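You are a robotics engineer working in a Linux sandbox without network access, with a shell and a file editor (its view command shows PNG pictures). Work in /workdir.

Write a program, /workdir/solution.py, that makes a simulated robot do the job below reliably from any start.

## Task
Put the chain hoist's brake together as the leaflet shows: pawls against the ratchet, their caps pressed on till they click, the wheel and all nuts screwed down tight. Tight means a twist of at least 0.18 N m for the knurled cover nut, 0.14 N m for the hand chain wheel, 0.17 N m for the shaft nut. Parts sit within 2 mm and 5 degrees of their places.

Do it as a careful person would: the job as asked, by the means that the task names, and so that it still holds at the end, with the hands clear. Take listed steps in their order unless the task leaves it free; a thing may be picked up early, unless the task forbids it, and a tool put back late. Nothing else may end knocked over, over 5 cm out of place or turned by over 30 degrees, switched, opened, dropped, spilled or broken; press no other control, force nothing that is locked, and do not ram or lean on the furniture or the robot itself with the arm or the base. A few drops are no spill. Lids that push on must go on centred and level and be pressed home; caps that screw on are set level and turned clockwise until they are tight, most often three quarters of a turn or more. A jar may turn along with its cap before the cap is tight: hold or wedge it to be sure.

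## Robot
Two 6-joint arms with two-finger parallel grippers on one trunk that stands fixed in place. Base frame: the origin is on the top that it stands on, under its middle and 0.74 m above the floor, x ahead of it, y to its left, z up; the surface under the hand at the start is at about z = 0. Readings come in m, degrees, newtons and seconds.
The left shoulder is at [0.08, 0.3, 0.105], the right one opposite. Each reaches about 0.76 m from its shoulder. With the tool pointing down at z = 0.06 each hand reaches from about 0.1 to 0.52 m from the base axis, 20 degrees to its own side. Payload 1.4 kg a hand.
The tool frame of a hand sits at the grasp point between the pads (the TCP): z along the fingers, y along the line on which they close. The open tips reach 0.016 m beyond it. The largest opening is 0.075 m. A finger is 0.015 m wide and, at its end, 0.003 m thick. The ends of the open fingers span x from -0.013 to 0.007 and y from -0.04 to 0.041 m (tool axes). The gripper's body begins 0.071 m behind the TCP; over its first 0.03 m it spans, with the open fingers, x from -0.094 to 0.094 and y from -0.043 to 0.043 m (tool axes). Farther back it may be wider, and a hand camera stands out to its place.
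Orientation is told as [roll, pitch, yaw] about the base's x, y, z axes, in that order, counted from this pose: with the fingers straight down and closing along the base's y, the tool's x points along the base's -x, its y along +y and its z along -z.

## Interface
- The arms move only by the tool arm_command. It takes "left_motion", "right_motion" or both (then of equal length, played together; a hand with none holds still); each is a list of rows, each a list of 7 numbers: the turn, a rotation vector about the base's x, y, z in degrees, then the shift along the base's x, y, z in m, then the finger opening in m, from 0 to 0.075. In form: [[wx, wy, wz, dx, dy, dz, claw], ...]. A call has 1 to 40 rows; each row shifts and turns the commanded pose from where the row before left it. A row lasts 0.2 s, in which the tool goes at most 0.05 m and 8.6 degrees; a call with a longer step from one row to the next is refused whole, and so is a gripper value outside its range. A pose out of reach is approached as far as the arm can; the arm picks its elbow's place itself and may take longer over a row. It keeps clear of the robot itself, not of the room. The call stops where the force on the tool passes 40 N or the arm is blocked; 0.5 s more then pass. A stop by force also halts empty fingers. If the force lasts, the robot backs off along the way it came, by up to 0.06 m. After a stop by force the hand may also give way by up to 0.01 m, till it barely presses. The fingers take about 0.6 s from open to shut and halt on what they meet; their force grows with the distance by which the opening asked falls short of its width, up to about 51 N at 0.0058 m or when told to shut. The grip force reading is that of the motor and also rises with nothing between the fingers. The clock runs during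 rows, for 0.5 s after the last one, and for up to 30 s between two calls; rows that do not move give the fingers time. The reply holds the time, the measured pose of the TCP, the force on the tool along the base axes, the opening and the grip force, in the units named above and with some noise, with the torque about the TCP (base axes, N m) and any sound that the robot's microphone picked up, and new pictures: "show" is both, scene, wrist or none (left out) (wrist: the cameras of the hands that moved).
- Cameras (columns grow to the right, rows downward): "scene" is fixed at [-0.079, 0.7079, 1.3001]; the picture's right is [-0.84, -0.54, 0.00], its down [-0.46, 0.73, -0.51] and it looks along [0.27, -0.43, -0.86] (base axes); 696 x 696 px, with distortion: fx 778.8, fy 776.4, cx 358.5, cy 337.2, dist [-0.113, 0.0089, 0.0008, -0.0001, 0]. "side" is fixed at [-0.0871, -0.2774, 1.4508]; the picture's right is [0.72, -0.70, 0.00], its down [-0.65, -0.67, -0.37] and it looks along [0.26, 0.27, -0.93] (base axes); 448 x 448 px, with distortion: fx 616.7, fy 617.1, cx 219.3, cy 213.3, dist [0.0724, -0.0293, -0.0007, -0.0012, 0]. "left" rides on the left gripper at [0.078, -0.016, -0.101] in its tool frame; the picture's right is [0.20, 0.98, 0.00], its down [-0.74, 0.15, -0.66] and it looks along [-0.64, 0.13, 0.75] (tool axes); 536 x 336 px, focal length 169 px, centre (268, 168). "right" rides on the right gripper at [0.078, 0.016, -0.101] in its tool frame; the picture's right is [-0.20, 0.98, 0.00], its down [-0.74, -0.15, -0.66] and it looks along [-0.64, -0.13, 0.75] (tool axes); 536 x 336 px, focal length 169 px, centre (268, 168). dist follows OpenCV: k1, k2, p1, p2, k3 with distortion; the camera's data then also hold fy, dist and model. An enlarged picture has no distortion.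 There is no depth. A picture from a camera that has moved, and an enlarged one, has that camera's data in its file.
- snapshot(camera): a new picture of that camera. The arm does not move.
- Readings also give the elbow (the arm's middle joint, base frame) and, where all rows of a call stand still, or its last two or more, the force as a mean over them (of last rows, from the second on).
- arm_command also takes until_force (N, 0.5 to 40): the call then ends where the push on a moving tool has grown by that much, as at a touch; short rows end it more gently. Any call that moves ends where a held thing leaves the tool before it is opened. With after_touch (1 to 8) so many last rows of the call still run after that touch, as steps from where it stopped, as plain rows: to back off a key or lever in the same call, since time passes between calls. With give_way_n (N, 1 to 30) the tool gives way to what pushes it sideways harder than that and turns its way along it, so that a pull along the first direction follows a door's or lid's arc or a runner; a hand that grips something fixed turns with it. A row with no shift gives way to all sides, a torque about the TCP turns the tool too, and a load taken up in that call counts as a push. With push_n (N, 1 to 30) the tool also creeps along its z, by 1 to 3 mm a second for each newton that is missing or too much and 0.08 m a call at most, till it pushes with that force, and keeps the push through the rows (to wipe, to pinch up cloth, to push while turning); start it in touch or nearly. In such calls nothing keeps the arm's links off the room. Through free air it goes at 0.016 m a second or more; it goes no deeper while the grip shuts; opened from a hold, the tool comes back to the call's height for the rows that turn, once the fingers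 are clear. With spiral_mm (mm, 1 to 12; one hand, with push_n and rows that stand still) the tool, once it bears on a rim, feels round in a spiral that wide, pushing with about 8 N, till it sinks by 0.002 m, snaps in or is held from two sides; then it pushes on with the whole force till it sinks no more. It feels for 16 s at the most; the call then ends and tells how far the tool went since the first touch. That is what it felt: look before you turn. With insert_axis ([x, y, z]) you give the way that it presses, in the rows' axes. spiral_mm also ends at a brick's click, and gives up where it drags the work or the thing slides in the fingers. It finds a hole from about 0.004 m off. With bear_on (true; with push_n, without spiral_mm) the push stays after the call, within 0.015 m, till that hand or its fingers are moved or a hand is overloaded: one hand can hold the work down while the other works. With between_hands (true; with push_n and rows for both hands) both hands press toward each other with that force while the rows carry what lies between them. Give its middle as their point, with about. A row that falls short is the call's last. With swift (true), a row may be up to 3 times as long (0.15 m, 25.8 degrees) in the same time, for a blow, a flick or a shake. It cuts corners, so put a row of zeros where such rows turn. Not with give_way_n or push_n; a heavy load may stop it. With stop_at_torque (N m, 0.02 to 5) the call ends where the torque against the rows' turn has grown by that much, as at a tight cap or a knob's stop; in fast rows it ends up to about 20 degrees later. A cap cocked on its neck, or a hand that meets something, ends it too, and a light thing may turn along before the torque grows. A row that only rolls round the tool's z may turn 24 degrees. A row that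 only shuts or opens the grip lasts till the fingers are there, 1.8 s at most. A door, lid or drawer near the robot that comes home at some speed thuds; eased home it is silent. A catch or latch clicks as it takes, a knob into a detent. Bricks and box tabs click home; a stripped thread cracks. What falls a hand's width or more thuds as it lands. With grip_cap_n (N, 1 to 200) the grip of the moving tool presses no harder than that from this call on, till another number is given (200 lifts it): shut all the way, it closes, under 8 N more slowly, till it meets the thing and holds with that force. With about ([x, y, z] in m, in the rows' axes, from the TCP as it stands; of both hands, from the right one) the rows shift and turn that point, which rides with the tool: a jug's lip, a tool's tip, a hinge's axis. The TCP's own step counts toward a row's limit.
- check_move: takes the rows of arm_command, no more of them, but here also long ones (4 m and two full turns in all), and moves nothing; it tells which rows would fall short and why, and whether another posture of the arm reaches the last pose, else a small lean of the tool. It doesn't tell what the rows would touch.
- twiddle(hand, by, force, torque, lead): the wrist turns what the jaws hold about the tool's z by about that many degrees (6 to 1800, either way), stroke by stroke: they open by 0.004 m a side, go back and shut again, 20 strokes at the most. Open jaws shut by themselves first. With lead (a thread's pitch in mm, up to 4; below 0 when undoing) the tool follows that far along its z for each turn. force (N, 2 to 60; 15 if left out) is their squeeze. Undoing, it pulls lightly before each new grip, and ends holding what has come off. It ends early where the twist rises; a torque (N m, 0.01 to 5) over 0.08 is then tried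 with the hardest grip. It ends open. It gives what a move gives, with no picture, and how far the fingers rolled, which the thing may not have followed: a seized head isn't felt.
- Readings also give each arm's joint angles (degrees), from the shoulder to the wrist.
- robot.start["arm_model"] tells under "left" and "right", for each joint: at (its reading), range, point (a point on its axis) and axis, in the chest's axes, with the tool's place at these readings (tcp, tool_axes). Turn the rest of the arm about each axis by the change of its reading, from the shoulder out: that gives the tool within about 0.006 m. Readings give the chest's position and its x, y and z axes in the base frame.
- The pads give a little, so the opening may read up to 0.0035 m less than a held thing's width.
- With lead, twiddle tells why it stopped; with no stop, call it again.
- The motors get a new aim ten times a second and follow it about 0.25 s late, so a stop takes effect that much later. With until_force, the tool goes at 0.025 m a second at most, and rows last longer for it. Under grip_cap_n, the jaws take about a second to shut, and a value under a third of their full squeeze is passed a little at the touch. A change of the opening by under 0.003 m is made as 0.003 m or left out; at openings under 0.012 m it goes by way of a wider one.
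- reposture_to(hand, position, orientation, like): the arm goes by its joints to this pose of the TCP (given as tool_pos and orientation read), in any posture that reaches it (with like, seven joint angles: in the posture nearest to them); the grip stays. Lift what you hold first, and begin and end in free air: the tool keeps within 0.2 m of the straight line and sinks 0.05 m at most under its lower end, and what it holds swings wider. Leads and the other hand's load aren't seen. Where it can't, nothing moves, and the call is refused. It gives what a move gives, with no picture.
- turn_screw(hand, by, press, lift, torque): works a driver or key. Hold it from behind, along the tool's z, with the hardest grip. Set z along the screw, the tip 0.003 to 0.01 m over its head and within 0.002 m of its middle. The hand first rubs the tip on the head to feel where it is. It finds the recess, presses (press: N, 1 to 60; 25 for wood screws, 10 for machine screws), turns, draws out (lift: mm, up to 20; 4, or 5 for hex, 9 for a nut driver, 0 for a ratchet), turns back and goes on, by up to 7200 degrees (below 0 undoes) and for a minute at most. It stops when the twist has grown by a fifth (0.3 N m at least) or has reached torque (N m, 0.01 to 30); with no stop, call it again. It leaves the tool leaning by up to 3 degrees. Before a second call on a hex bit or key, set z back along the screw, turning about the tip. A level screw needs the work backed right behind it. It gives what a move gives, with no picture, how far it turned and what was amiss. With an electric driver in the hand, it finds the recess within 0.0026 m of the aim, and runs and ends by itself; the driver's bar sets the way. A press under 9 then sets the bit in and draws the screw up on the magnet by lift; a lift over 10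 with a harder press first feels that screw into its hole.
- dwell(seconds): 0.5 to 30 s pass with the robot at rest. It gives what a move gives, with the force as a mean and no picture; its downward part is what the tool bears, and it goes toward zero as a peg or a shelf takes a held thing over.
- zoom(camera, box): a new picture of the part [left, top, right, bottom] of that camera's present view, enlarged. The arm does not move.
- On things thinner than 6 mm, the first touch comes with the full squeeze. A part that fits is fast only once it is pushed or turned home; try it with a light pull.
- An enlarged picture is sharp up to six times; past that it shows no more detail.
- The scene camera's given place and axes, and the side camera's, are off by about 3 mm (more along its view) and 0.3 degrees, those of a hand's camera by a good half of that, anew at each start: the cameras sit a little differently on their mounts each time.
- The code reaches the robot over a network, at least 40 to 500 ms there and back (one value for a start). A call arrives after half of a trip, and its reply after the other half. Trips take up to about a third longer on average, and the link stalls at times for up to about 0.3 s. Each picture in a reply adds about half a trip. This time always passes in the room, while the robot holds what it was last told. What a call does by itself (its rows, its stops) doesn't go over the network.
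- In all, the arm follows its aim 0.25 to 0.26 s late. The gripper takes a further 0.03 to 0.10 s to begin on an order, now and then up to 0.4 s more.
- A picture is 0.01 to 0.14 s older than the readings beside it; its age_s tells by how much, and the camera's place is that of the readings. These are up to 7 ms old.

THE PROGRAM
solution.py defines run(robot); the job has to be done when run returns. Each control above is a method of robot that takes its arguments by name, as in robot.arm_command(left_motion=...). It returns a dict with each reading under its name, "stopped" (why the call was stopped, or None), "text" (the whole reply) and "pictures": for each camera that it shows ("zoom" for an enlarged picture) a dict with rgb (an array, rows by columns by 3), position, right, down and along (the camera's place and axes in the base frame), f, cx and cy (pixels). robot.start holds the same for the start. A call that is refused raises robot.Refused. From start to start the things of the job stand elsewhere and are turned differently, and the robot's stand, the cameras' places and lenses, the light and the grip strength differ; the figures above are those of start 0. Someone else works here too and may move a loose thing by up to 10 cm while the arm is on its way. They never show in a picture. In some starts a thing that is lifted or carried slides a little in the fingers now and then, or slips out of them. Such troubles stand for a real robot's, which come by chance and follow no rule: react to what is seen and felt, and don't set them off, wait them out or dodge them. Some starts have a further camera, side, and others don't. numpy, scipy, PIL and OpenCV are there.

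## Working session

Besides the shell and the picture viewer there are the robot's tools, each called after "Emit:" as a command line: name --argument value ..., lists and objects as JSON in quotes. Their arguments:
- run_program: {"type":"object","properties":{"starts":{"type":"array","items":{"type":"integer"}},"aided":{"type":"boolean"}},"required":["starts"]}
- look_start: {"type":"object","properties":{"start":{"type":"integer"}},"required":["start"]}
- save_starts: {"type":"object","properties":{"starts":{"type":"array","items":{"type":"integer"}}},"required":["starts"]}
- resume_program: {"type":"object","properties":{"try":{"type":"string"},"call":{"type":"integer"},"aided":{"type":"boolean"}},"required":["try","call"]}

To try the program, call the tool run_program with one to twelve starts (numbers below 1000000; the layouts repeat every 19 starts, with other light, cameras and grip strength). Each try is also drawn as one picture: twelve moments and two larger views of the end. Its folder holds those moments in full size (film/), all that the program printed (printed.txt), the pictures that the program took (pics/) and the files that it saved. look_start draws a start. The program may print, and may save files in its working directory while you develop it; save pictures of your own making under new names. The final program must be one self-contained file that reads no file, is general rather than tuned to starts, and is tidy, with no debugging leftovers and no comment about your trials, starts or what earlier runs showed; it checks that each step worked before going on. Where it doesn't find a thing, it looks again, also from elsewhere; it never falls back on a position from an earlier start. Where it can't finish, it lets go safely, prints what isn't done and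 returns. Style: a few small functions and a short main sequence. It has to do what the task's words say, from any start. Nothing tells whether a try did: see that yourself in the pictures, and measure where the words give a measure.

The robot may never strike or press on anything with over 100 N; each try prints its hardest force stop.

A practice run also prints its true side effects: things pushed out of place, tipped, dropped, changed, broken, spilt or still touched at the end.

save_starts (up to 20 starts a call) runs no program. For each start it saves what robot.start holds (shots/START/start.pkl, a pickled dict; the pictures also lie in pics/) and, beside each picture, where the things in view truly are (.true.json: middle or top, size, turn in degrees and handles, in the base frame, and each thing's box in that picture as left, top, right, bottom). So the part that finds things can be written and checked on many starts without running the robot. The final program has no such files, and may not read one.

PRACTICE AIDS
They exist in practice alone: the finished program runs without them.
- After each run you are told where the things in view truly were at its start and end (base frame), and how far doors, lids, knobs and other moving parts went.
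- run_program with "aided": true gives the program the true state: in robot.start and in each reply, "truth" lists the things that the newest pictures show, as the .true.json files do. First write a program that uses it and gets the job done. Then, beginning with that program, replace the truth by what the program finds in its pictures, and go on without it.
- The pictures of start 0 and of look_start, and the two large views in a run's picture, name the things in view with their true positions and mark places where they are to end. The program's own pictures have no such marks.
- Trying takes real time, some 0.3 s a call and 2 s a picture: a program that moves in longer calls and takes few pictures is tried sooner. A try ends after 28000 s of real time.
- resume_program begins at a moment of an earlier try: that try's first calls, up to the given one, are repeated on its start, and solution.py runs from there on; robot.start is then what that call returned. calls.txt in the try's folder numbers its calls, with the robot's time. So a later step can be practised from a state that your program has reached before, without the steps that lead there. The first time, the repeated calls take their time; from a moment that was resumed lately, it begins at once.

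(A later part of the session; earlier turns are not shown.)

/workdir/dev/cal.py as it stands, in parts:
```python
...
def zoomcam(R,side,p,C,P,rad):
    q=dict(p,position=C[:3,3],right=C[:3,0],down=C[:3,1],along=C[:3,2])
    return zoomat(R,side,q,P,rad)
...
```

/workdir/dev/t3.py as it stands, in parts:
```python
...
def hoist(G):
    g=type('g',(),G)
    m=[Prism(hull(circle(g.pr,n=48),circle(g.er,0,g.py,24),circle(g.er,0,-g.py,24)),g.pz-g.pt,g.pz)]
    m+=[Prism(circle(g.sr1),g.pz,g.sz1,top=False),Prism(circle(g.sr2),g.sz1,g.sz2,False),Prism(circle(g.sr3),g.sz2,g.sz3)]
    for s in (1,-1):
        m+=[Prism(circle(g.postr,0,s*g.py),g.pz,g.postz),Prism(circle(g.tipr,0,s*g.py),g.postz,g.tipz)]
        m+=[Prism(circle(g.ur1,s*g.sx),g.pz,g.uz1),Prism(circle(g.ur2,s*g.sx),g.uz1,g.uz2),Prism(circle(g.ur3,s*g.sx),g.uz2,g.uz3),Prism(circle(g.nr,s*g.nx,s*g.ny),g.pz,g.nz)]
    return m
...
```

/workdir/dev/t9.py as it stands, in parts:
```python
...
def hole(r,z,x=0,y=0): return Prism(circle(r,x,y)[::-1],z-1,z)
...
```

View /tmp/a.png

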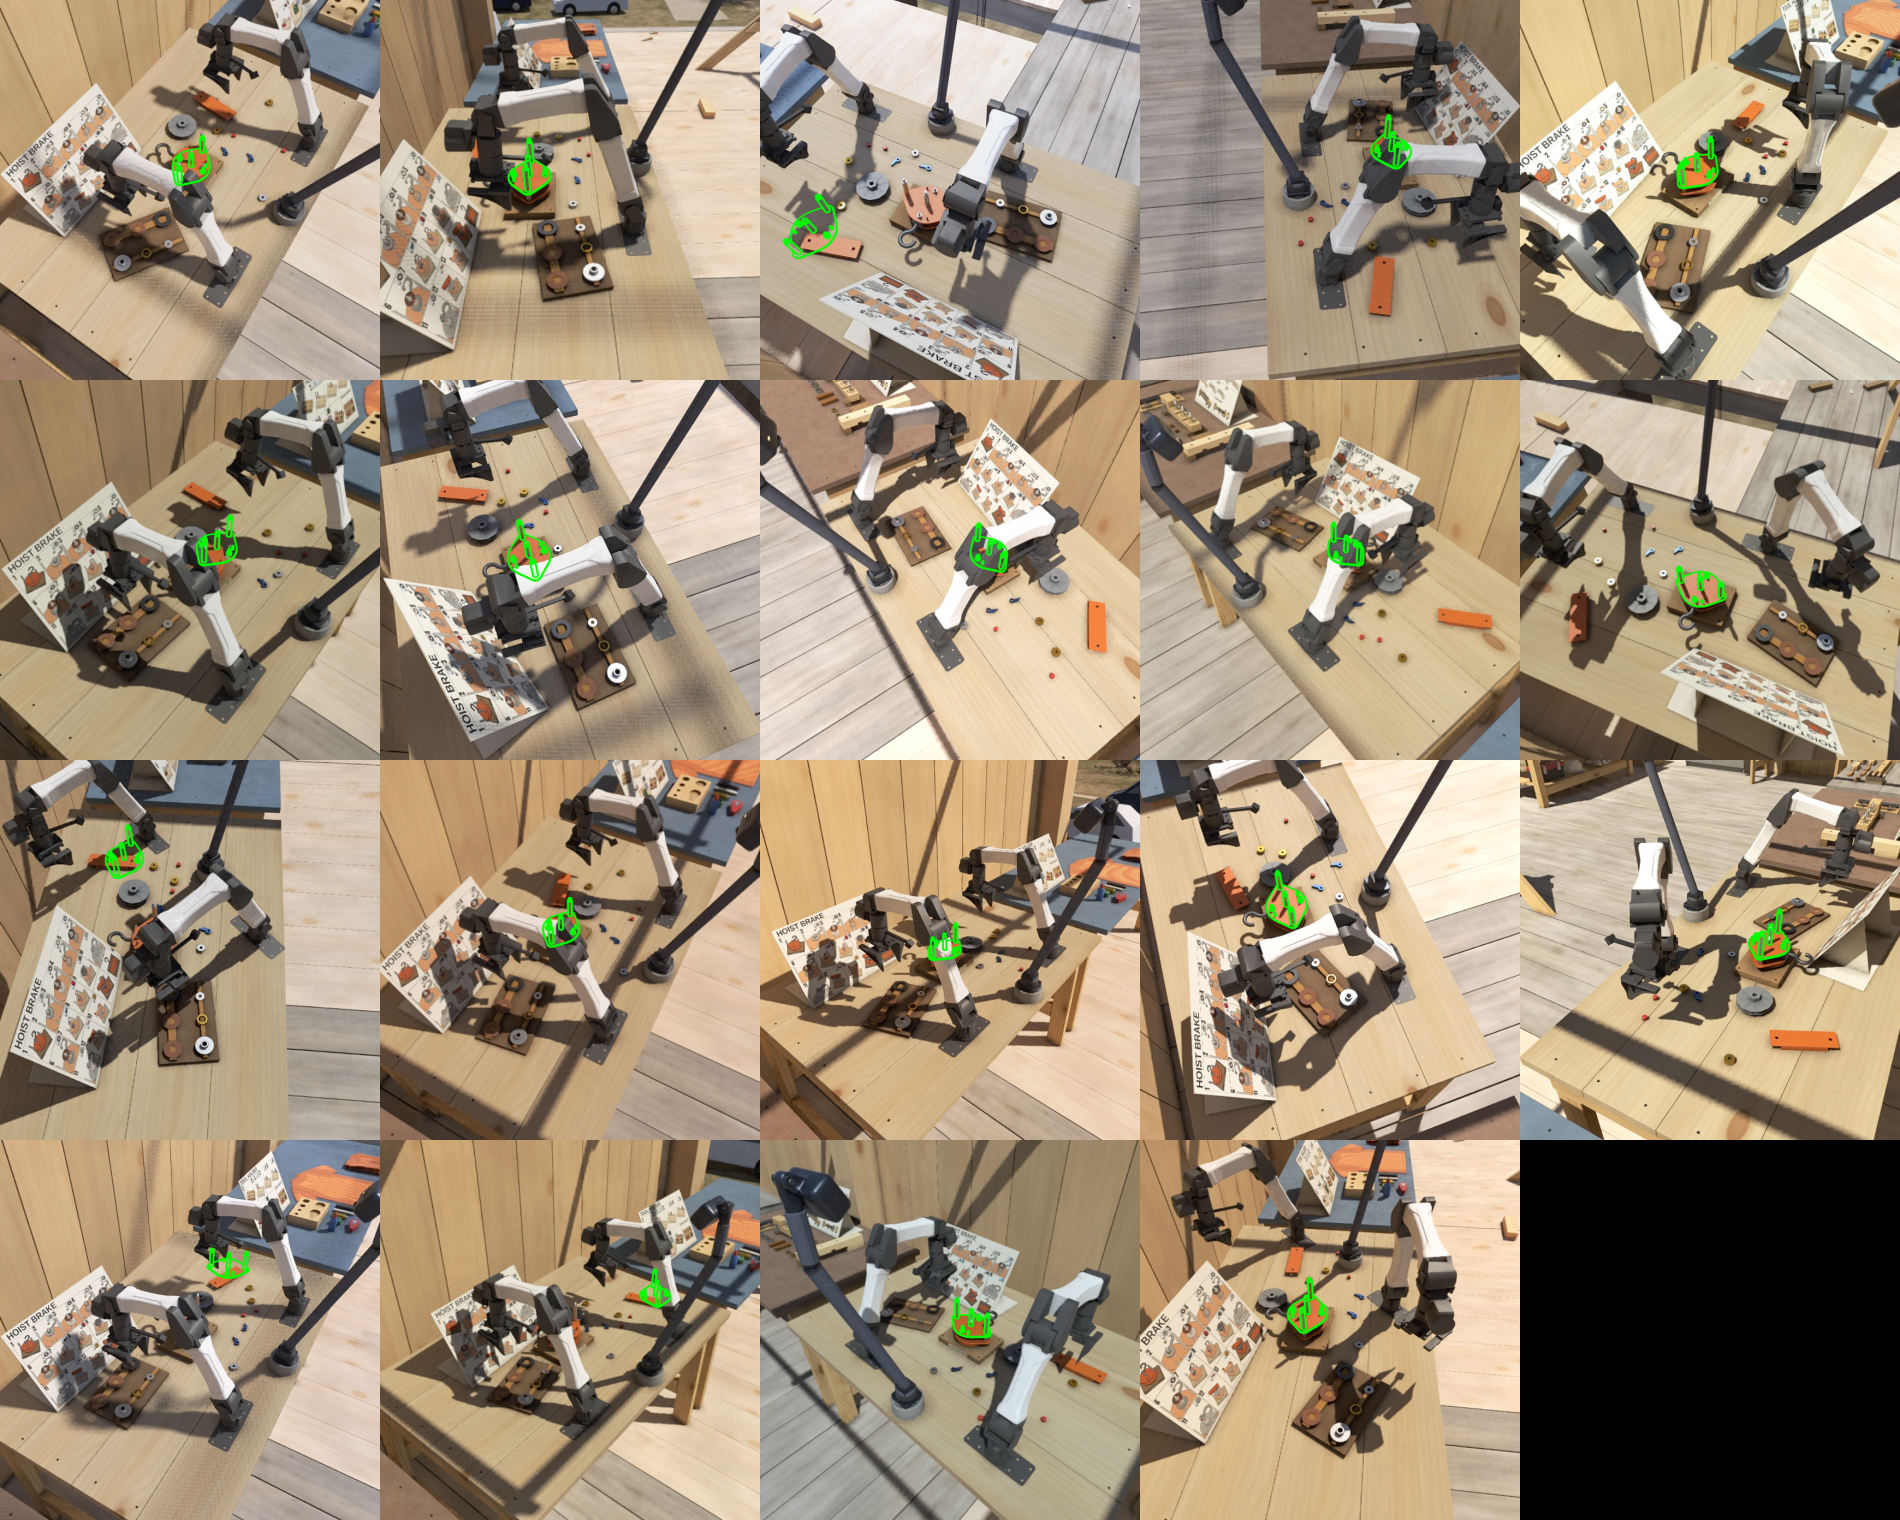

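```bash
mkdir -p /workdir/src && cd /workdir/src
cat > a_geom.py <<'EOF'
"""Assembles the brake of a chain hoist. Lengths are in mm, angles in degrees, poses are 4x4 matrices.

Every part is known by a small solid model whose edges are fitted to the pictures. The fixed hoist serves as
the gauge against which each arm's readings are corrected.
"""
import itertools
from dataclasses import dataclass, field

import cv2
import numpy as np
from scipy.spatial import ConvexHull
from scipy.spatial.transform import Rotation

inv = np.linalg.inv
norm = np.linalg.norm
random = np.random.default_rng(0)


class Trouble(Exception):
    """A step that did not work."""


# ---------------------------------------------------------------- poses

def shift(x=0.0, y=0.0, z=0.0):
    pose = np.tile(np.eye(4), np.broadcast(x, y, z).shape + (1, 1))
    pose[..., 0, 3], pose[..., 1, 3], pose[..., 2, 3] = x, y, z
    return pose


def turn(axis, angle):
    i, j = {"x": (1, 2), "y": (2, 0), "z": (0, 1)}[axis]
    pose = np.tile(np.eye(4), np.shape(angle) + (1, 1))
    pose[..., i, i] = pose[..., j, j] = np.cos(np.radians(angle))
    pose[..., j, i] = np.sin(np.radians(angle))
    pose[..., i, j] = -pose[..., j, i]
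    return pose


def twist(step):
    """The pose for a rotation vector followed by a shift."""
    step = np.asarray(step, float)
    pose = shift(*step.T[3:])
    pose[..., :3, :3] = Rotation.from_rotvec(step[..., :3], degrees=True).as_matrix()
    return pose


def untwist(pose):
    return np.concatenate([Rotation.from_matrix(pose[..., :3, :3]).as_rotvec(degrees=True), pose[..., :3, 3]], -1)


def apply(pose, points):
    if pose.ndim == 2:
        return points @ pose[:3, :3].T + pose[:3, 3]
    return points @ pose[..., :3, :3].swapaxes(-1, -2) + pose[..., None, :3, 3]


def difference(start, end):
    """The turn and the shift from one pose to another, in the base's axes."""
    return np.concatenate([untwist(end @ inv(start))[..., :3], end[..., :3, 3] - start[..., :3, 3]], -1)


def moved(pose, step):
    return shift(*(pose[:3, 3] + step[3:])) @ twist([*step[:3], 0, 0, 0]) @ shift(*-pose[:3, 3]) @ pose


def yaw_of(pose):
    return np.degrees(np.arctan2(pose[1, 0], pose[0, 0]))


def lean_of(pose):
    return np.degrees(np.arccos(np.clip(pose[2, 2], -1, 1)))


def levelled(pose):
    return shift(*pose[:3, 3]) @ turn("z", yaw_of(pose))


def wrapped(angle, period=360):
    return (angle + period / 2) % period - period / 2


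# ---------------------------------------------------------------- kinematics

DOWN = np.diag([-1.0, 1, -1, 1])
LOWEST = np.array([-140, -88, 2, -88, -88, -118])
HIGHEST = np.array([140, 118, 175, 88, 88, 118])
UPPER_ARM, FOREARM, WRIST, HAND = 264, (245, 60), 74, (-44, 0, -166.3)


def chain(joints):
    """Frames of shoulder, elbow, wrist, hand and tool, counted from the arm's foot."""
    swing, lift, bend, pitch, lean, roll = np.moveaxis(joints, -1, 0)
    shoulder = shift(z=105) @ turn("z", swing) @ shift(20) @ turn("y", lift)
    elbow = shoulder @ shift(z=UPPER_ARM) @ turn("y", bend - 90)
    wrist = elbow @ shift(FOREARM[0], 0, FOREARM[1]) @ turn("y", pitch - 90)
    hand = wrist @ shift(z=-WRIST) @ turn("x", lean) @ turn("z", roll)
    return shoulder, elbow, wrist, hand, hand @ shift(*HAND) @ DOWN


def solve(tool):
    """Joint angles for tool poses counted from the arm's foot, nan where they are too far."""
    hand = tool @ DOWN @ shift(*-np.array(HAND))
    x, y, z = np.moveaxis(hand[..., :3, 3], -1, 0)
    swing = np.arctan2(y, x)
    rest = turn("z", -np.degrees(swing)) @ hand
    tip = np.arctan2(rest[..., 0, 2], rest[..., 2, 2])
    lean = -np.arcsin(rest[..., 1, 2].clip(-1, 1))
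    roll = np.arctan2(rest[..., 1, 0], rest[..., 1, 1])
    out, up = np.hypot(x, y) - 20 + WRIST * np.sin(tip), z - 105 + WRIST * np.cos(tip)
    fore = np.hypot(*FOREARM)
    cosine = (out ** 2 + up ** 2 - UPPER_ARM ** 2 - fore ** 2) / (2 * UPPER_ARM * fore)
    knee = np.arccos(np.where(np.abs(cosine) <= 1, cosine, np.nan))
    lift = np.arctan2(out, up) - np.arctan2(fore * np.sin(knee), UPPER_ARM + fore * np.cos(knee))
    bend = knee + np.arctan2(FOREARM[1], FOREARM[0])
    return np.degrees(np.stack([swing, lift, bend, np.pi + tip - lift - bend, lean, roll], -1))


def leeway(joints):
    """How far the joints are from their limits."""
    return np.nan_to_num(np.minimum(joints - LOWEST, HIGHEST - joints).min(-1), nan=-90)


EOF
cat > c_vision.py <<'EOF'
# ---------------------------------------------------------------- fitting models to pictures

class View:
    """A picture, the pose of its camera, and the solids that may stand in its way."""

    def __init__(self, picture, pose=None, screens=()):
        self.lens = np.array([[picture["f"], 0, picture["cx"]],
                              [0, picture.get("fy", picture["f"]), picture["cy"]], [0, 0, 1]])
        self.rgb = picture["rgb"]
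        if "dist" in picture:
            self.rgb = cv2.undistort(self.rgb, self.lens, np.array(picture["dist"]))
        self.pose = camera_pose(picture) if pose is None else pose
        self.screens = list(screens)
        self.image = cv2.GaussianBlur(self.rgb.astype(np.float32), (0, 0), 0.7)
        self.size = np.array(self.rgb.shape[1::-1])
        self.fields = {}

    def pixels(self, points):
        seen = apply(inv(self.pose), points)
        return seen[..., :2] / seen[..., 2:].clip(1) * self.lens.diagonal()[:2] + self.lens[:2, 2] - 0.5

    def shows(self, pixels):
        return ((pixels > 2) & (pixels < self.size - 3)).all(-1)

    def scale(self, pose):
        """Pixels per mm at a pose."""
        return self.lens[0, 0] / max((inv(self.pose) @ pose)[2, 3], 30)

    def edge_field(self, blur):
        """Edge strength times the doubled direction of the gradient."""
        blur = round(max(blur, 0.5), 1)
        if blur not in self.fields:
            image = np.log(self.image + 25)
            gx, gy = (cv2.Sobel(image, cv2.CV_32F, i, 1 - i, scale=1 / 8) for i in (1, 0))
            xx, yy, xy = (gx * gx).sum(2), (gy * gy).sum(2), (gx * gy).sum(2)
            doubled = np.dstack([xx - yy, 2 * xy]) / (xx + yy + 0.05 ** 2)[..., None]
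            self.fields[blur] = cv2.GaussianBlur(doubled, (0, 0), blur)
        return self.fields[blur]


def camera_pose(picture):
    pose = shift(*1000 * np.array(picture["position"]))
    axes = np.column_stack([picture["right"], picture["down"], picture["along"]])
    pose[:3, :3] = Rotation.from_matrix(axes).as_matrix()
    return pose


def sample(image, pixels):
    return cv2.remap(image, pixels.astype(np.float32), None, cv2.INTER_LINEAR)


def hidden(points, eye, planes):
    """Which points a convex solid, given by its planes, hides from the eye."""
    near, far = points @ planes[:, :3].T + planes[:, 3], planes[:, :3] @ eye + planes[:, 3]
    crossing = near / np.where(near == far, 1e-9, near - far)
    enter = np.where(near > 0, np.where(far > 0, np.inf, crossing), 0).max(1)
    leave = np.where((near <= 0) & (far > 0), crossing, 1).min(1)
    return enter < leave


def unscreened(points, view):
    seen = np.ones(len(points), bool)
    for planes in view.screens:
        seen &= ~hidden(points, view.pose[:3, 3], planes)
    return seen


def outline(model, pose, view):
    """Points on the edges of a model that the view can see, and their directions, in the model's frame."""
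    eye = apply(inv(pose), view.pose[:3, 3])
    edges = [solid.edges(eye) for solid in model]
    points, along = (np.vstack(column) for column in zip(*edges))
    owner = np.repeat(np.arange(len(model)), [len(e[0]) for e in edges])
    seen = unscreened(apply(pose, points), view)
    for i, solid in enumerate(model):
        if solid.opaque:
            seen &= (owner == i) | ~hidden(points, eye, solid.planes + [0, 0, 0, 0.3])
    return points[seen], along[seen]


def projected(view, poses, points, along):
    """Pixels of edge points, the edges' directions there, and pixels per mm along them."""
    pixels = view.pixels(apply(poses, points))
    direction = (view.pixels(apply(poses, points + 0.1 * along)) - pixels) * 10
    length = norm(direction, axis=-1, keepdims=True) + 1e-9
    return pixels, direction / length, length[..., 0]


def edges_across(view, pixels, direction, reach):
    """Offsets and weights of the strongest picture edges on a line across each model edge."""
    step = max(0.5, reach / 24)
    offsets = np.arange(-int(reach / step) - 2, int(reach / step) + 3) * step
    line = pixels[:, None] + (direction[:, ::-1] * [1, -1])[:, None] * offsets[:, None]
    profile = sum(sample(view.image, line + k * direction[:, None]) for k in (-1.5, 0, 1.5)) / 3
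    slope = np.gradient(profile, offsets, axis=1)
    steep, contrast = norm(slope, axis=2), norm(slope / (profile + 25), axis=2)[:, 1:-1]
    left, middle, right = steep[:, :-2], steep[:, 1:-1], steep[:, 2:]
    at = offsets[1:-1] + step * np.clip(0.5 * (left - right) / np.minimum(left - 2 * middle + right, -1e-9), -.5, .5)
    weight = ((middle >= left) & (middle > right)) * contrast ** 2 / (contrast ** 2 + 0.04 ** 2)
    weight *= np.sqrt(contrast / contrast.max(1, keepdims=True).clip(1e-6))
    best = np.argsort(-weight, 1)[:, :4]
    return np.take_along_axis(at, best, 1), np.take_along_axis(weight, best, 1)


def edge_equations(model, pose, view, tolerance):
    points, along = outline(model, pose, view)
    pixels, direction, length = projected(view, pose, points, along)
    inside = view.shows(pixels)
    if inside.sum() < 5:
        return None
    points, pixels, direction = points[inside], pixels[inside], direction[inside]
    to_camera = inv(view.pose) @ pose
    seen = apply(to_camera, points)
    zoom = view.lens[0, 0] / seen[:, 2]
    spread = max(0.6, tolerance * np.median(zoom))
    at, weight = edges_across(view, pixels, direction, 3 * spread + 1)
    normal = direction[:, ::-1] * [1, -1]
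    pull = np.c_[normal, -(normal * seen[:, :2]).sum(1) / seen[:, 2]] * zoom[:, None] @ to_camera[:3, :3] / spread
    return np.c_[np.radians(np.cross(points, pull)), pull], at / spread, weight, np.minimum(1, length[inside] / zoom)


@dataclass
class Fit:
    pose: np.ndarray
    score: float = 0.0
    certainty: np.ndarray = None


def fit(model, views, guess, spread, tolerances=(1.5, 1, 0.6, 0.4, 0.25), start=None):
    """Pulls a model's edges onto the pictures' edges. The spread is that of the guess, in the model's frame."""
    found = Fit(guess if start is None else start)
    prior = np.diag(1 / np.square(spread))
    for tolerance in tolerances:
        equations = [e for e in (edge_equations(model, found.pose, v, tolerance) for v in views) if e]
        if not equations:
            return Fit(found.pose)
        slopes, at, weight, length = (np.concatenate(column) for column in zip(*equations))
        back, step = prior @ untwist(inv(guess) @ found.pose), np.zeros(6)
        for _ in range(10):
            match = weight * np.exp(-0.5 * (at - (slopes @ step)[:, None]) ** 2)
            total = match.sum(1)
            trust = length * total / (total + 0.3) / 4
            certainty = slopes.T @ (slopes * trust[:, None])
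            step = np.linalg.solve(prior + certainty, slopes.T @ (trust * (match * at).sum(1) / (total + 1e-9)) - back)
        found = Fit(found.pose @ twist(step), match.max(1) @ length / (length.sum() + 3), certainty)
    return found


def likeness(model, view, poses, blur):
    """A quick score of how well the model's outline lies on edges, for many similar poses."""
    points, along = outline(model, poses[0], view)
    if len(points) < 5:
        return np.zeros(len(poses))
    every = max(1, len(points) // 150)
    pixels, direction, _ = projected(view, poses, points[::every], along[::every])
    edge, (dx, dy) = sample(view.edge_field(blur), pixels), np.moveaxis(direction, -1, 0)
    return -(edge[..., 0] * (dx * dx - dy * dy) + edge[..., 1] * 2 * dx * dy).mean(1)


def search(model, view, guess, spread, pivot=None, count=1500):
    """The few most promising poses around a guess. They are spread about the pivot, or the guess itself."""
    pivot = guess if pivot is None else pivot
    steps = random.normal(size=(count, 6)) * spread
    steps[0] = 0
    blur = np.clip(0.25 * max(spread[3:]) * view.scale(guess), 1.5, 12)
    for narrowing in (0.3, 0.12, 0.05):
        poses = pivot @ twist(steps) @ inv(pivot) @ guess
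        best = np.argsort(-likeness(model, view, poses, blur))[:30]
        steps = np.repeat(steps[best], count // 30, 0)
        steps += random.normal(size=steps.shape) * spread * narrowing
        blur = max(1.2, 0.55 * blur)
    return poses[best[:12:3]]


def best_fit(model, views, guess, spread, pivot=None, count=1500):
    """Searches in the last view, and fits to all."""
    spread = np.asarray(spread, float)
    loose = spread if pivot is None else [5, 5, 5, 30, 30, 30]
    starts = [guess, *search(model, views[-1], guess, spread, pivot, count)]
    return max((fit(model, views, guess, loose, start=start) for start in starts), key=lambda f: f.score)


EOF
cat > /tmp/t.py <<'EOF'
exec(open('/workdir/src/a_geom.py').read())
import sys;sys.path.insert(0,'/workdir/dev');import kin
q=np.array([[20,10,100,50,15,-40.],[-50,-30,120,60,-20,70]])
T=chain(q)[-1];print(solve(T))
for t in T:
    t=shift(60,300)@t;t[:3,3]/=1000;print(kin.ik('left',t))
EOF
python3 /tmp/t.py; cd /workdir; ls runs/003_start17/pics/*zoom.png runs/004_start0/pics/*zoom.png runs/005_start1/pics/*zoom.png runs/007_start2/pics/*zoom.png| tr '\n' ' ' | cut -c1-1500
```

```text
[[ 20.  10. 100.  50.  15. -40.]
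 [-50. -30. 120.  60. -20.  70.]]
[-20.  10. 100.  50. 105. -40.]
[ 50. -30. 120.  60.  70.  70.]
runs/003_start17/pics/002_zoom.png runs/003_start17/pics/003_zoom.png runs/003_start17/pics/004_zoom.png runs/003_start17/pics/005_zoom.png runs/003_start17/pics/006_zoom.png runs/003_start17/pics/007_zoom.png runs/003_start17/pics/008_zoom.png runs/004_start0/pics/003_zoom.png runs/007_start2/pics/006_zoom.png runs/007_start2/pics/009_zoom.png runs/007_start2/pics/012_zoom.png runs/007_start2/pics/015_zoom.png ls: cannot access 'runs/005_start1/pics/*zoom.png': No such file or directory
```

```bash
cd /workdir/src && cat > b_models.py <<'EOF'
# ---------------------------------------------------------------- models

def circle(radius, x=0, y=0, corners=40, phase=0):
    angle = np.radians(phase + np.arange(corners) * 360 / corners)
    return np.c_[x + radius * np.cos(angle), y + radius * np.sin(angle)]


def rectangle(half_x, half_y, x=0, y=0):
    return np.array([(half_x, -half_y), (half_x, half_y), (-half_x, half_y), (-half_x, -half_y)]) + [x, y]


def hull(*outlines):
    points = np.vstack(outlines)
    return points[ConvexHull(points).vertices]


class Prism:
    """An upright solid with an anticlockwise outline. A clockwise outline is the rim of a hole."""

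    def __init__(self, corners, bottom, top, rims=("bottom", "top"), opaque=True):
        self.corners, self.bottom, self.top, self.rims = np.array(corners, float), bottom, top, rims
        sides = np.roll(self.corners, -1, 0) - self.corners
        lengths = norm(sides, axis=1)
        self.along = sides / lengths[:, None]
        self.normals = self.along[:, ::-1] * [1, -1]
        self.hole = (self.corners * self.normals).sum(1) @ lengths < 0
        self.opaque = opaque and not self.hole
        self.sharp = (self.along * np.roll(self.along, 1, 0)).sum(1) < 0.7
        counts = np.maximum(1, np.round(lengths / 2)).astype(int)
        self.side = np.repeat(np.arange(len(counts)), counts)
        fractions = np.concatenate([(np.arange(n) + 0.5) / n for n in counts])
        self.rim = self.corners[self.side] + sides[self.side] * fractions[:, None]
        self.levels = np.linspace(bottom, top, 2 * max(1, int((top - bottom) / 1.5)) + 1)[1::2]
        walls = ConvexHull(self.corners[::1 if self.sharp.any() else 2]).equations
        self.planes = np.vstack([np.insert(walls, 2, 0, 1), [0, 0, 1, -top], [0, 0, -1, bottom]])

    def edges(self, eye):
        """Points and directions of the edges that face the eye."""
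        front = ((eye[:2] - self.corners) * self.normals).sum(1) > 0
        points, along = [np.zeros((0, 3))], [np.zeros((0, 3))]
        for rim, level, open_to_eye in (("top", self.top, eye[2] > self.top),
                                        ("bottom", self.bottom, eye[2] < self.bottom)):
            if rim in self.rims:
                seen = front[self.side] | open_to_eye
                points.append(np.insert(self.rim[seen], 2, level, 1))
                along.append(np.insert(self.along[self.side][seen], 2, 0, 1))
        if not self.hole and self.top - self.bottom > 1:
            for corner in self.corners[(front != np.roll(front, 1)) | (self.sharp & front)]:
                points.append(np.c_[np.tile(corner, (len(self.levels), 1)), self.levels])
                along.append(np.tile([0.0, 0, 1], (len(self.levels), 1)))
        return np.vstack(points), np.vstack(along)

    def placed(self, pose):
        """This solid after a shift and a turn about the vertical."""
        corners = apply(pose, np.insert(self.corners, 2, 0, 1))[:, :2]
        return Prism(corners, self.bottom + pose[2, 3], self.top + pose[2, 3], self.rims, self.opaque)


def rod(radius, bottom, top, x=0, y=0, **options):
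    return Prism(circle(radius, x, y), bottom, top, **options)


def bore(radius, top, x=0, y=0):
    return Prism(circle(radius, x, y)[::-1], top - 1, top, rims=["top"])


def ring(radius, height, hole):
    return [rod(radius, 0, height), bore(hole, height)]


PLATE = 84.5
STUD, POST = 47, 70


def hoist_model():
    model = [Prism(hull(circle(64, corners=48), circle(16, 0, POST, 24), circle(16, 0, -POST, 24)), -5, 0),
             rod(7, 0, 30, rims=["bottom"]), rod(6.5, 30, 59, rims=["top"]), rod(5, 59, 71.5)]
    for s in (1, -1):
        model += [rod(7, 0, 76, y=s * POST), rod(4, 76, 86.6, y=s * POST), rod(2.5, 0, 13.3, s * 44.56, s * 24.97),
                  rod(7, 0, 8, s * STUD), rod(4, 8, 16.7, s * STUD), rod(3, 16.7, 23, s * STUD)]
    return [solid.placed(shift(z=PLATE)) for solid in model]


HOIST = hoist_model()

EOF
cat > d_arm.py <<'EOF'
# ---------------------------------------------------------------- one arm

OPEN = 75
TIP = 12.0
FINGER = np.array([(7, TIP, 3), (-4, TIP, 3), (7, -20, 7), (-30, -20, 7),
                   (7, -65, 27), (-68, -62, 27), (7, -82, 27), (-68, -82, 27)])


def hand_solids(width):
    """Corners of the two fingers and of their rail, in the tool's frame."""
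    fingers = [[(x, s * (width / 2 + y), z) for x, z, thickness in FINGER for y in (0, thickness)] for s in (1, -1)]
    rail = list(itertools.product((-96, 10), (-46, 46), (-63, -100)))
    return [np.array(corners, float) for corners in (*fingers, rail)]


class Arm:
    """Takes and gives true poses. The errors of joints, foot, camera mount and sag are learnt from pictures."""

    def __init__(self, robot, side):
        self.robot, self.side = robot, side
        self.outward = 1 if side == "left" else -1
        self.foot = shift(60, 300 * self.outward)
        self.errors = np.r_[np.zeros(6), 0, -0.8, 0, 0, 0, -1.5, np.zeros(6), 0.25, 0.3, 0]
        self.doubt = np.diag(np.square([1, .7, .7, 4, 3, 4, .4, .4, .1, 15, 10, 3,
                                        .2, .2, .2, 1.5, 1.5, 1.5, .4, .4, .3]))
        self.note(robot.start)
        self.command, self.opening = self.reading, OPEN
        self.picture = robot.start["pictures"][side]
        self.mount = inv(self.reading) @ camera_pose(self.picture)

    def note(self, reply):
        rotation = Rotation.from_euler("xyz", reply[self.side + "_orientation"], degrees=True).as_rotvec(degrees=True)
        self.reading = twist([*rotation, *1000 * np.array(reply[self.side + "_tool_pos"])]) @ DOWN
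        self.motors = solve(inv(self.foot) @ self.reading)
        self.width = 1000 * reply[self.side + "_width"]
        self.reply = reply

    @staticmethod
    def slack(joints, errors):
        """By how much the joints stand off their readings."""
        upper, fore, hand = np.radians(np.moveaxis(np.cumsum(joints[..., 1:4], -1), -1, 0))
        at_wrist = np.sin(hand)
        at_elbow = np.sin(fore) + 0.3 * at_wrist
        loads = np.stack([at_elbow + 1.2 * np.sin(upper), at_elbow, at_wrist], -1)
        return errors[:6] + np.insert(loads * errors[18:], [0, 3, 3], 0, -1)

    def frames(self, motors, errors=None):
        errors = self.errors if errors is None else errors
        foot = self.foot @ twist(errors[6:12])
        return [foot @ frame for frame in chain(motors + self.slack(motors, errors))]

    def motors_for(self, tool):
        joints = solve(inv(self.foot @ twist(self.errors[6:12])) @ tool)
        return joints - self.slack(joints - self.slack(joints, self.errors), self.errors)

    @property
    def tool(self):
        return self.frames(self.motors)[-1]

    def camera(self, errors=None):
        errors = self.errors if errors is None else errors
        return self.frames(self.motors, errors)[-1] @ twist(errors[12:18]) @ self.mount

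    def learn(self, view, found, truth, spread):
        """Corrects the errors from the sighting of a thing whose pose is known to within the spread."""
        seen, errors = inv(view.pose) @ found.pose, self.errors
        noise = inv(found.certainty + 1e-4 * np.eye(6)) + np.diag(np.square(spread))
        for _ in range(3):
            trials = errors + np.vstack([np.zeros(len(errors)), 0.01 * np.eye(len(errors))])
            misses = np.array([untwist(inv(self.camera(trial) @ seen) @ truth) for trial in trials])
            slopes = (misses[1:] - misses[0]).T / 0.01
            gain = self.doubt @ slopes.T @ inv(slopes @ self.doubt @ slopes.T + noise)
            errors = self.errors - gain @ (misses[0] + slopes @ (self.errors - errors))
        self.errors, self.doubt = errors, self.doubt - gain @ slopes @ self.doubt

    def screens(self):
        return [ConvexHull(apply(self.tool, corners)).equations - [0, 0, 0, 1.5] for corners in hand_solids(self.width)]

    def look(self, point, radius):
        """An enlarged picture of what lies around a point."""
        picture = enlarge(self.robot, self.side, View(self.picture, self.camera()), point, radius)
        return View(picture, self.camera(), self.screens())

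    def run(self, motors, pace=30, swing=8, opening=None, rest=0, **options):
        """Moves through a list of joint readings, by at most pace mm and swing degrees a row."""
        self.opening = self.opening if opening is None else opening
        steps = []
        for pose in self.foot @ chain(np.array(motors))[-1] if len(motors) else []:
            step = difference(self.command, pose)
            rows = int(max(norm(step[:3]) / swing, norm(step[3:]) / pace)) + 1
            steps += [step / rows] * rows
            self.command = pose
        rows = [[*step[:3], *step[3:] / 1000, self.opening / 1000] for step in steps + [np.zeros(6)] * rest]
        for first in range(0, len(rows), 40):
            self.note(self.robot.arm_command(**{self.side + "_motion": rows[first:first + 40]}, **options))
            if self.reply["stopped"]:
                self.command = self.reading
                return False
        return True

    def move(self, *poses, **options):
        """Moves the tool along straight lines, and tells whether it was not stopped."""
        motors = self.motors_for(np.array(poses))
        if leeway(motors).min() < -1:
            raise Trouble(f"the {self.side} arm cannot reach there")
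        return self.run(motors, **options)

    def jaws(self, opening, rest=3, **options):
        self.run([], opening=opening, rest=rest, **options)

    def settle(self, pose, within=0.5, height=1.0, tries=6):
        """Feeds the remaining error back until the tool stands at the pose."""
        for _ in range(tries):
            error = difference(self.tool, pose)
            if norm(error[3:5]) < within and abs(error[5]) < height and norm(error[:3]) < 1:
                break
            self.command = self.reading
            self.command = moved(self.reading, 0.25 * difference(self.tool, pose))
            self.move(pose)


def enlarge(robot, camera, whole, point, radius, distortion=(0, 0)):
    """Zooms in on a point, given the camera's whole view."""
    at = shift(*point[:3])
    offset = (whole.pixels(at[:3, 3]) - whole.lens[:2, 2]) / whole.lens.diagonal()[:2]
    offset *= 1 + distortion[0] * (offset @ offset) + distortion[1] * (offset @ offset) ** 2
    half = whole.size / 2 * np.clip(2 * radius * whole.scale(at) / whole.size[1], 1 / 6, 1)
    middle = np.clip(offset * whole.lens.diagonal()[:2] + whole.lens[:2, 2], half, whole.size - half)
    box = [int(round(side)) for side in (*middle - half, *middle + half)]
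    return robot.zoom(camera=camera, box=box)["pictures"]["zoom"]


EOF
sed -i '/            self.command = self.reading$/{n;/moved(self.reading, 0.25/{x;d}}' d_arm.py; python3 - <<'EOF'
s=open('/workdir/src/d_arm.py').read()
i=s.index('                break\n');j=s.index('            self.move(pose)')
s=s[:i]+'                break\n            self.command = moved(self.reading, 0.2 * error)\n'+s[j:]
open('/workdir/src/d_arm.py','w').write(s)
EOF
tail -22 d_arm.py | head -12
cat > ../dev/build.py <<'EOF'
import glob
open('/workdir/dev/core.py','w').write(''.join(open(f).read() for f in sorted(glob.glob('/workdir/src/[a-z]_*.py'))).rstrip()+'\n')
EOF
cat > ../dev/dbg.py <<'EOF'
import pickle,time,os,sys
from core import *
import core
np.set_printoptions(precision=2,suppress=True,linewidth=170)
HOISTS={**{k:(360,50,0) for k in (0,5,6,11,12,15,16,17)},**{k:(360,150,0) for k in (1,2,9)},3:(310,100,0),**{k:(360,-150,0) for k in (4,7,14)},8:(360,-100,0),13:(310,0,0),18:(360,200,-45),10:(360,200,-30)}
def layout(): return int(os.getcwd().split('start')[-1].split('_')[0])%19
def hoist_pose(k): x,y,a=HOISTS[k];return shift(x,y)@turn('z',a)
def tp(p,yaw,tilt): return shift(*p)@turn('z',yaw)@turn('y',-tilt)@DOWN
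def draw(view,model,pose,k=1,col=(0,255,0),im=None):
    if im is None: im=cv2.resize((255*(view.rgb/255)**0.7).astype(np.uint8),None,fx=k,fy=k,interpolation=cv2.INTER_CUBIC)
    P,t=outline(model,pose,view);uv=view.pixels(apply(pose,P))
    for u,v in (uv[view.shows(uv)]+0.5)*k-0.5: cv2.circle(im,(int(u*8),int(v*8)),6,col,-1,cv2.LINE_AA,3)
    return im
def sheet(ims,cols,f='/tmp/a.png'):
    H=max(i.shape[0] for i in ims);W=max(i.shape[1] for i in ims)
    ims=[np.pad(i,((0,H-i.shape[0]),(0,W-i.shape[1]),(0,0))) for i in ims]
    while len(ims)%cols: ims.append(ims[0]*0)
    cv2.imwrite(f,np.vstack([np.hstack(ims[i:i+cols]) for i in range(0,len(ims),cols)])[...,::-1])
def jgo(arm,T,**k):
    q=arm.motors_for(T);assert leeway(q)>0,q
    n=int(np.abs(q-arm.motors).max()/4)+2
    return arm.run(np.linspace(arm.motors,q,n)[1:],**k)
def slim(v):
    return dict(rgb=v.rgb,f=v.lens[0,0],fy=v.lens[1,1],cx=v.lens[0,2],cy=v.lens[1,2]),v.pose,v.screens
EOF
cd ..; python3 dev/build.py; cat > solution.py <<'EOF'
import sys; sys.path.insert(0,'/workdir/dev')
from dbg import *
def run(robot):
    L=open('dev.txt','w');out=[];t0=time.time()
    H=hoist_pose(layout());Hp=H[:3,3]
    arms=[Arm(robot,s) for s in ('left','right')]
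    for a in arms:
        for w in (75,40,12):
            a.jaws(w,rest=4);v=a.look(apply(a.tool,np.array([0,0,3.])),14+w/3.2)
            out.append(('finger',a.side,w,a.width,a.mount,slim(v)))
        a.jaws(75)
        jgo(a,tp([90,630*a.outward,140],85*a.outward,0))
    for a in arms:
        s=a.outward;jgo(a,tp([330,300*s,260],0,30));wide=1
        az=np.degrees(np.arctan2(Hp[1]-300*s,Hp[0]-60))
        for dy,tilt,z,back in [(0,30,225,90),(40,22,205,70),(-40,22,205,70),(0,15,190,130),(0,38,200,90)]:
            T=shift(*Hp)@turn('z',az+dy)@tp([-back,0,z],0,tilt)
            if leeway(a.motors_for(T))<1: continue
            jgo(a,T)
            v=a.look(Hp+[0,0,110],80+70*wide)
            f=best_fit(HOIST,[v],H,np.array([3,3,3,10,10,10])*(0.2+0.8*wide),pivot=a.tool)
            print(a.side,round(f.score,2),untwist(inv(H@shift(z=120))@f.pose@shift(z=120)),file=L)
            out.append(('hoist',a.side,a.motors,f.pose,slim(v)))
            a.learn(v,f,H,[.1,.1,.1,.3,.3,.3]);wide=0
        print(a.errors,file=L)
        jgo(a,tp([330,300*s,230],0,25))
        P=np.array([130,560*s,0])
        for tilt in (25,5,40):
            jgo(a,tp(P+[0,0,80],75*s,tilt),opening=30);a.move(tp(P+[0,0,30],75*s,tilt))
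            for k in range(2):
                a.move(tp(P+[0,0,-5],75*s,tilt),until_force=8,pace=2)
                print('touch',tilt,a.tool[:3,3],a.reply[a.side+'_contact_force'],a.reply['stopped'],file=L)
                if k: out.append(('touch',a.side,a.tool,a.width,a.mount,slim(a.look(a.tool[:3,3],20))))
                a.move(tp(P+[0,0,25],75*s,tilt))
            a.move(tp(P+[0,0,80],75*s,tilt))
        jgo(a,tp([90,630*s,140],85*s,0))
    pickle.dump(out,open('out.pkl','wb'));print(time.time()-t0,file=L);L.close()
EOF
```

```text
    def settle(self, pose, within=0.5, height=1.0, tries=6):
        """Feeds the remaining error back until the tool stands at the pose."""
        for _ in range(tries):
            error = difference(self.tool, pose)
            if norm(error[3:5]) < within and abs(error[5]) < height and norm(error[:3]) < 1:
                break
            self.command = moved(self.reading, 0.2 * error)
            self.move(pose)


def enlarge(robot, camera, whole, point, radius, distortion=(0, 0)):
```

Emit:
run_program --starts '[0,6,17]'

```text
start 0: the program ran to its end; ended at 147 s after 88 calls; force stops 0; side effects: none; picture: runs/011_start0/film.png
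truly, at the start (base frame, m): brake hub middle [0.356, 0.449, 0.03], turned -123.0 degrees; friction disc middle [0.433, 0.403, 0.023], turned -123.0 degrees; friction disc middle [0.387, 0.331, 0.023], turned -123.0 degrees; bronze bush middle [0.313, 0.382, 0.024], turned -123.0 degrees; ratchet ring middle [0.338, 0.256, 0.024], turned -123.0 degrees; check washer middle [0.272, 0.32, 0.023], turned -123.0 degrees; pawl middle [0.218, -0.125, 0.004], turned -79.0 degrees; pawl middle [0.311, -0.098, 0.004], turned -75.0 degrees; wheel guard middle [0.45, -0.26, 0.009], turned 173.0 degrees; pawl cap middle [0.317, -0.181, 0.006], turned -78.0 degrees; knurled cover nut middle [0.382, -0.164, 0.007], turned -86.0 degrees; pawl cap middle [0.127, -0.219, 0.006], turned 119.0 degrees; knurled cover nut middle [0.279, -0.396, 0.007], turned 31.0 degrees; hand chain wheel middle [0.499, -0.104, 0.02], turned -2.0 degrees; shaft nut middle [0.1, -0.002, 0.006], turned -113.0 degrees; brake parts rest middle [0.348, 0.354, 0.011], turned -123.0 degrees
truly, at the end (base frame, m): brake hub middle [0.356, 0.449, 0.03], turned -123.0 degrees; friction disc middle [0.433, 0.403, 0.023], turned -123.0 degrees; friction disc middle [0.387, 0.331, 0.023], turned -123.0 degrees; bronze bush middle [0.313, 0.382, 0.024], turned -123.0 degrees; ratchet ring middle [0.338, 0.256, 0.024], turned -123.0 degrees; check washer middle [0.272, 0.32, 0.023], turned -123.0 degrees; pawl middle [0.218, -0.125, 0.004], turned -79.0 degrees; pawl middle [0.311, -0.098, 0.004], turned -75.0 degrees; wheel guard middle [0.45, -0.26, 0.009], turned 173.0 degrees; pawl cap middle [0.317, -0.181, 0.006], turned -78.0 degrees; knurled cover nut middle [0.382, -0.164, 0.007], turned -86.0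 degrees; pawl cap middle [0.127, -0.219, 0.006], turned 119.0 degrees; knurled cover nut middle [0.279, -0.396, 0.007], turned 31.0 degrees; hand chain wheel middle [0.499, -0.104, 0.02], turned -2.0 degrees; shaft nut middle [0.1, -0.002, 0.006], turned -113.0 degrees; chalk flask middle [0.1, -0.98, 0.051], turned -90.0 degrees

start 6: the program ran to its end; ended at 154 s after 90 calls; force stops 0; side effects: none; picture: runs/011_start6/film.png
truly, at the start (base frame, m): brake hub middle [0.237, 0.446, 0.03], turned -87.0 degrees; friction disc middle [0.327, 0.454, 0.023], turned -87.0 degrees; friction disc middle [0.332, 0.368, 0.023], turned -87.0 degrees; bronze bush middle [0.242, 0.366, 0.024], turned -87.0 degrees; ratchet ring middle [0.337, 0.279, 0.024], turned -87.0 degrees; check washer middle [0.246, 0.291, 0.023], turned -87.0 degrees; pawl middle [0.324, -0.12, 0.004], turned -56.0 degrees; pawl middle [0.241, -0.21, 0.004], turned -101.0 degrees; wheel guard middle [0.506, -0.336, 0.009], turned -27.0 degrees; pawl cap middle [0.247, -0.159, 0.006], turned 84.0 degrees; knurled cover nut middle [0.385, -0.257, 0.007], turned -103.0 degrees; pawl cap middle [0.325, -0.402, 0.006], turned -160.0 degrees; knurled cover nut middle [0.295, -0.273, 0.007], turned -15.0 degrees; hand chain wheel middle [0.47, -0.155, 0.02], turned 96.0 degrees; shaft nut middle [0.258, 0.005, 0.006], turned -1.0 degrees; brake parts rest middle [0.287, 0.363, 0.011], turned -87.0 degrees
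truly, at the end (base frame, m): brake hub middle [0.237, 0.446, 0.03], turned -87.0 degrees; friction disc middle [0.327, 0.454, 0.023], turned -87.0 degrees; friction disc middle [0.332, 0.368, 0.023], turned -87.0 degrees; bronze bush middle [0.242, 0.366, 0.024], turned -87.0 degrees; ratchet ring middle [0.337, 0.279, 0.024], turned -87.0 degrees; check washer middle [0.246, 0.291, 0.023], turned -87.0 degrees; pawl middle [0.324, -0.12, 0.004], turned -56.0 degrees; pawl middle [0.241, -0.21, 0.004], turned -101.0 degrees; wheel guard middle [0.506, -0.336, 0.009], turned -27.0 degrees; pawl cap middle [0.247, -0.159, 0.006], turned 84.0 degrees; knurled cover nut middle [0.385, -0.257, 0.007], turned -103.0 degrees; pawl cap middle [0.325, -0.402, 0.006], turned -160.0 degrees; knurled cover nut middle [0.295, -0.273, 0.007], turned -15.0 degrees; hand chain wheel middle [0.47, -0.155, 0.02], turned 96.0 degrees; shaft nut middle [0.258, 0.005, 0.006], turned -1.0 degrees; brake parts rest middle [0.287, 0.363, 0.011], turned -87.0 degrees

start 17: the program ran to its end; ended at 151 s after 90 calls; force stops 0; side effects: none; picture: runs/011_start17/film.png
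truly, at the start (base frame, m): brake hub middle [0.25, 0.417, 0.03], turned -68.0 degrees; friction disc middle [0.332, 0.454, 0.023], turned -68.0 degrees; friction disc middle [0.364, 0.374, 0.023], turned -68.0 degrees; bronze bush middle [0.28, 0.343, 0.024], turned -68.0 degrees; ratchet ring middle [0.398, 0.292, 0.024], turned -68.0 degrees; check washer middle [0.308, 0.273, 0.023], turned -68.0 degrees; pawl middle [0.217, -0.004, 0.004], turned -73.0 degrees; pawl middle [0.277, -0.11, 0.004], turned -67.0 degrees; wheel guard middle [0.5, -0.321, 0.009], turned -87.0 degrees; pawl cap middle [0.113, -0.195, 0.006], turned 115.0 degrees; knurled cover nut middle [0.182, -0.125, 0.007], turned -106.0 degrees; pawl cap middle [0.236, -0.337, 0.006], turned 86.0 degrees; knurled cover nut middle [0.424, -0.337, 0.007], turned 165.0 degrees; hand chain wheel middle [0.411, -0.132, 0.02], turned -82.0 degrees; shaft nut middle [0.156, 0.046, 0.006], turned -143.0 degrees; brake parts rest middle [0.323, 0.355, 0.011], turned -68.0 degrees
truly, at the end (base frame, m): brake hub middle [0.25, 0.417, 0.03], turned -68.0 degrees; friction disc middle [0.332, 0.454, 0.023], turned -68.0 degrees; friction disc middle [0.364, 0.374, 0.023], turned -68.0 degrees; bronze bush middle [0.28, 0.343, 0.024], turned -68.0 degrees; ratchet ring middle [0.398, 0.292, 0.024], turned -68.0 degrees; check washer middle [0.308, 0.273, 0.023], turned -68.0 degrees; pawl middle [0.217, -0.004, 0.004], turned -73.0 degrees; pawl middle [0.277, -0.11, 0.004], turned -67.0 degrees; wheel guard middle [0.5, -0.321, 0.009], turned -87.0 degrees; pawl cap middle [0.113, -0.195, 0.006], turned 115.0 degrees; knurled cover nut middle [0.182, -0.125, 0.007], turned -106.0 degrees; pawl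 cap middle [0.236, -0.337, 0.006], turned 86.0 degrees; knurled cover nut middle [0.424, -0.337, 0.007], turned 165.0 degrees; hand chain wheel middle [0.411, -0.132, 0.02], turned -82.0 degrees; shaft nut middle [0.156, 0.046, 0.006], turned -143.0 degrees; chalk flask middle [0.1, -0.98, 0.051], turned -90.0 degrees
```

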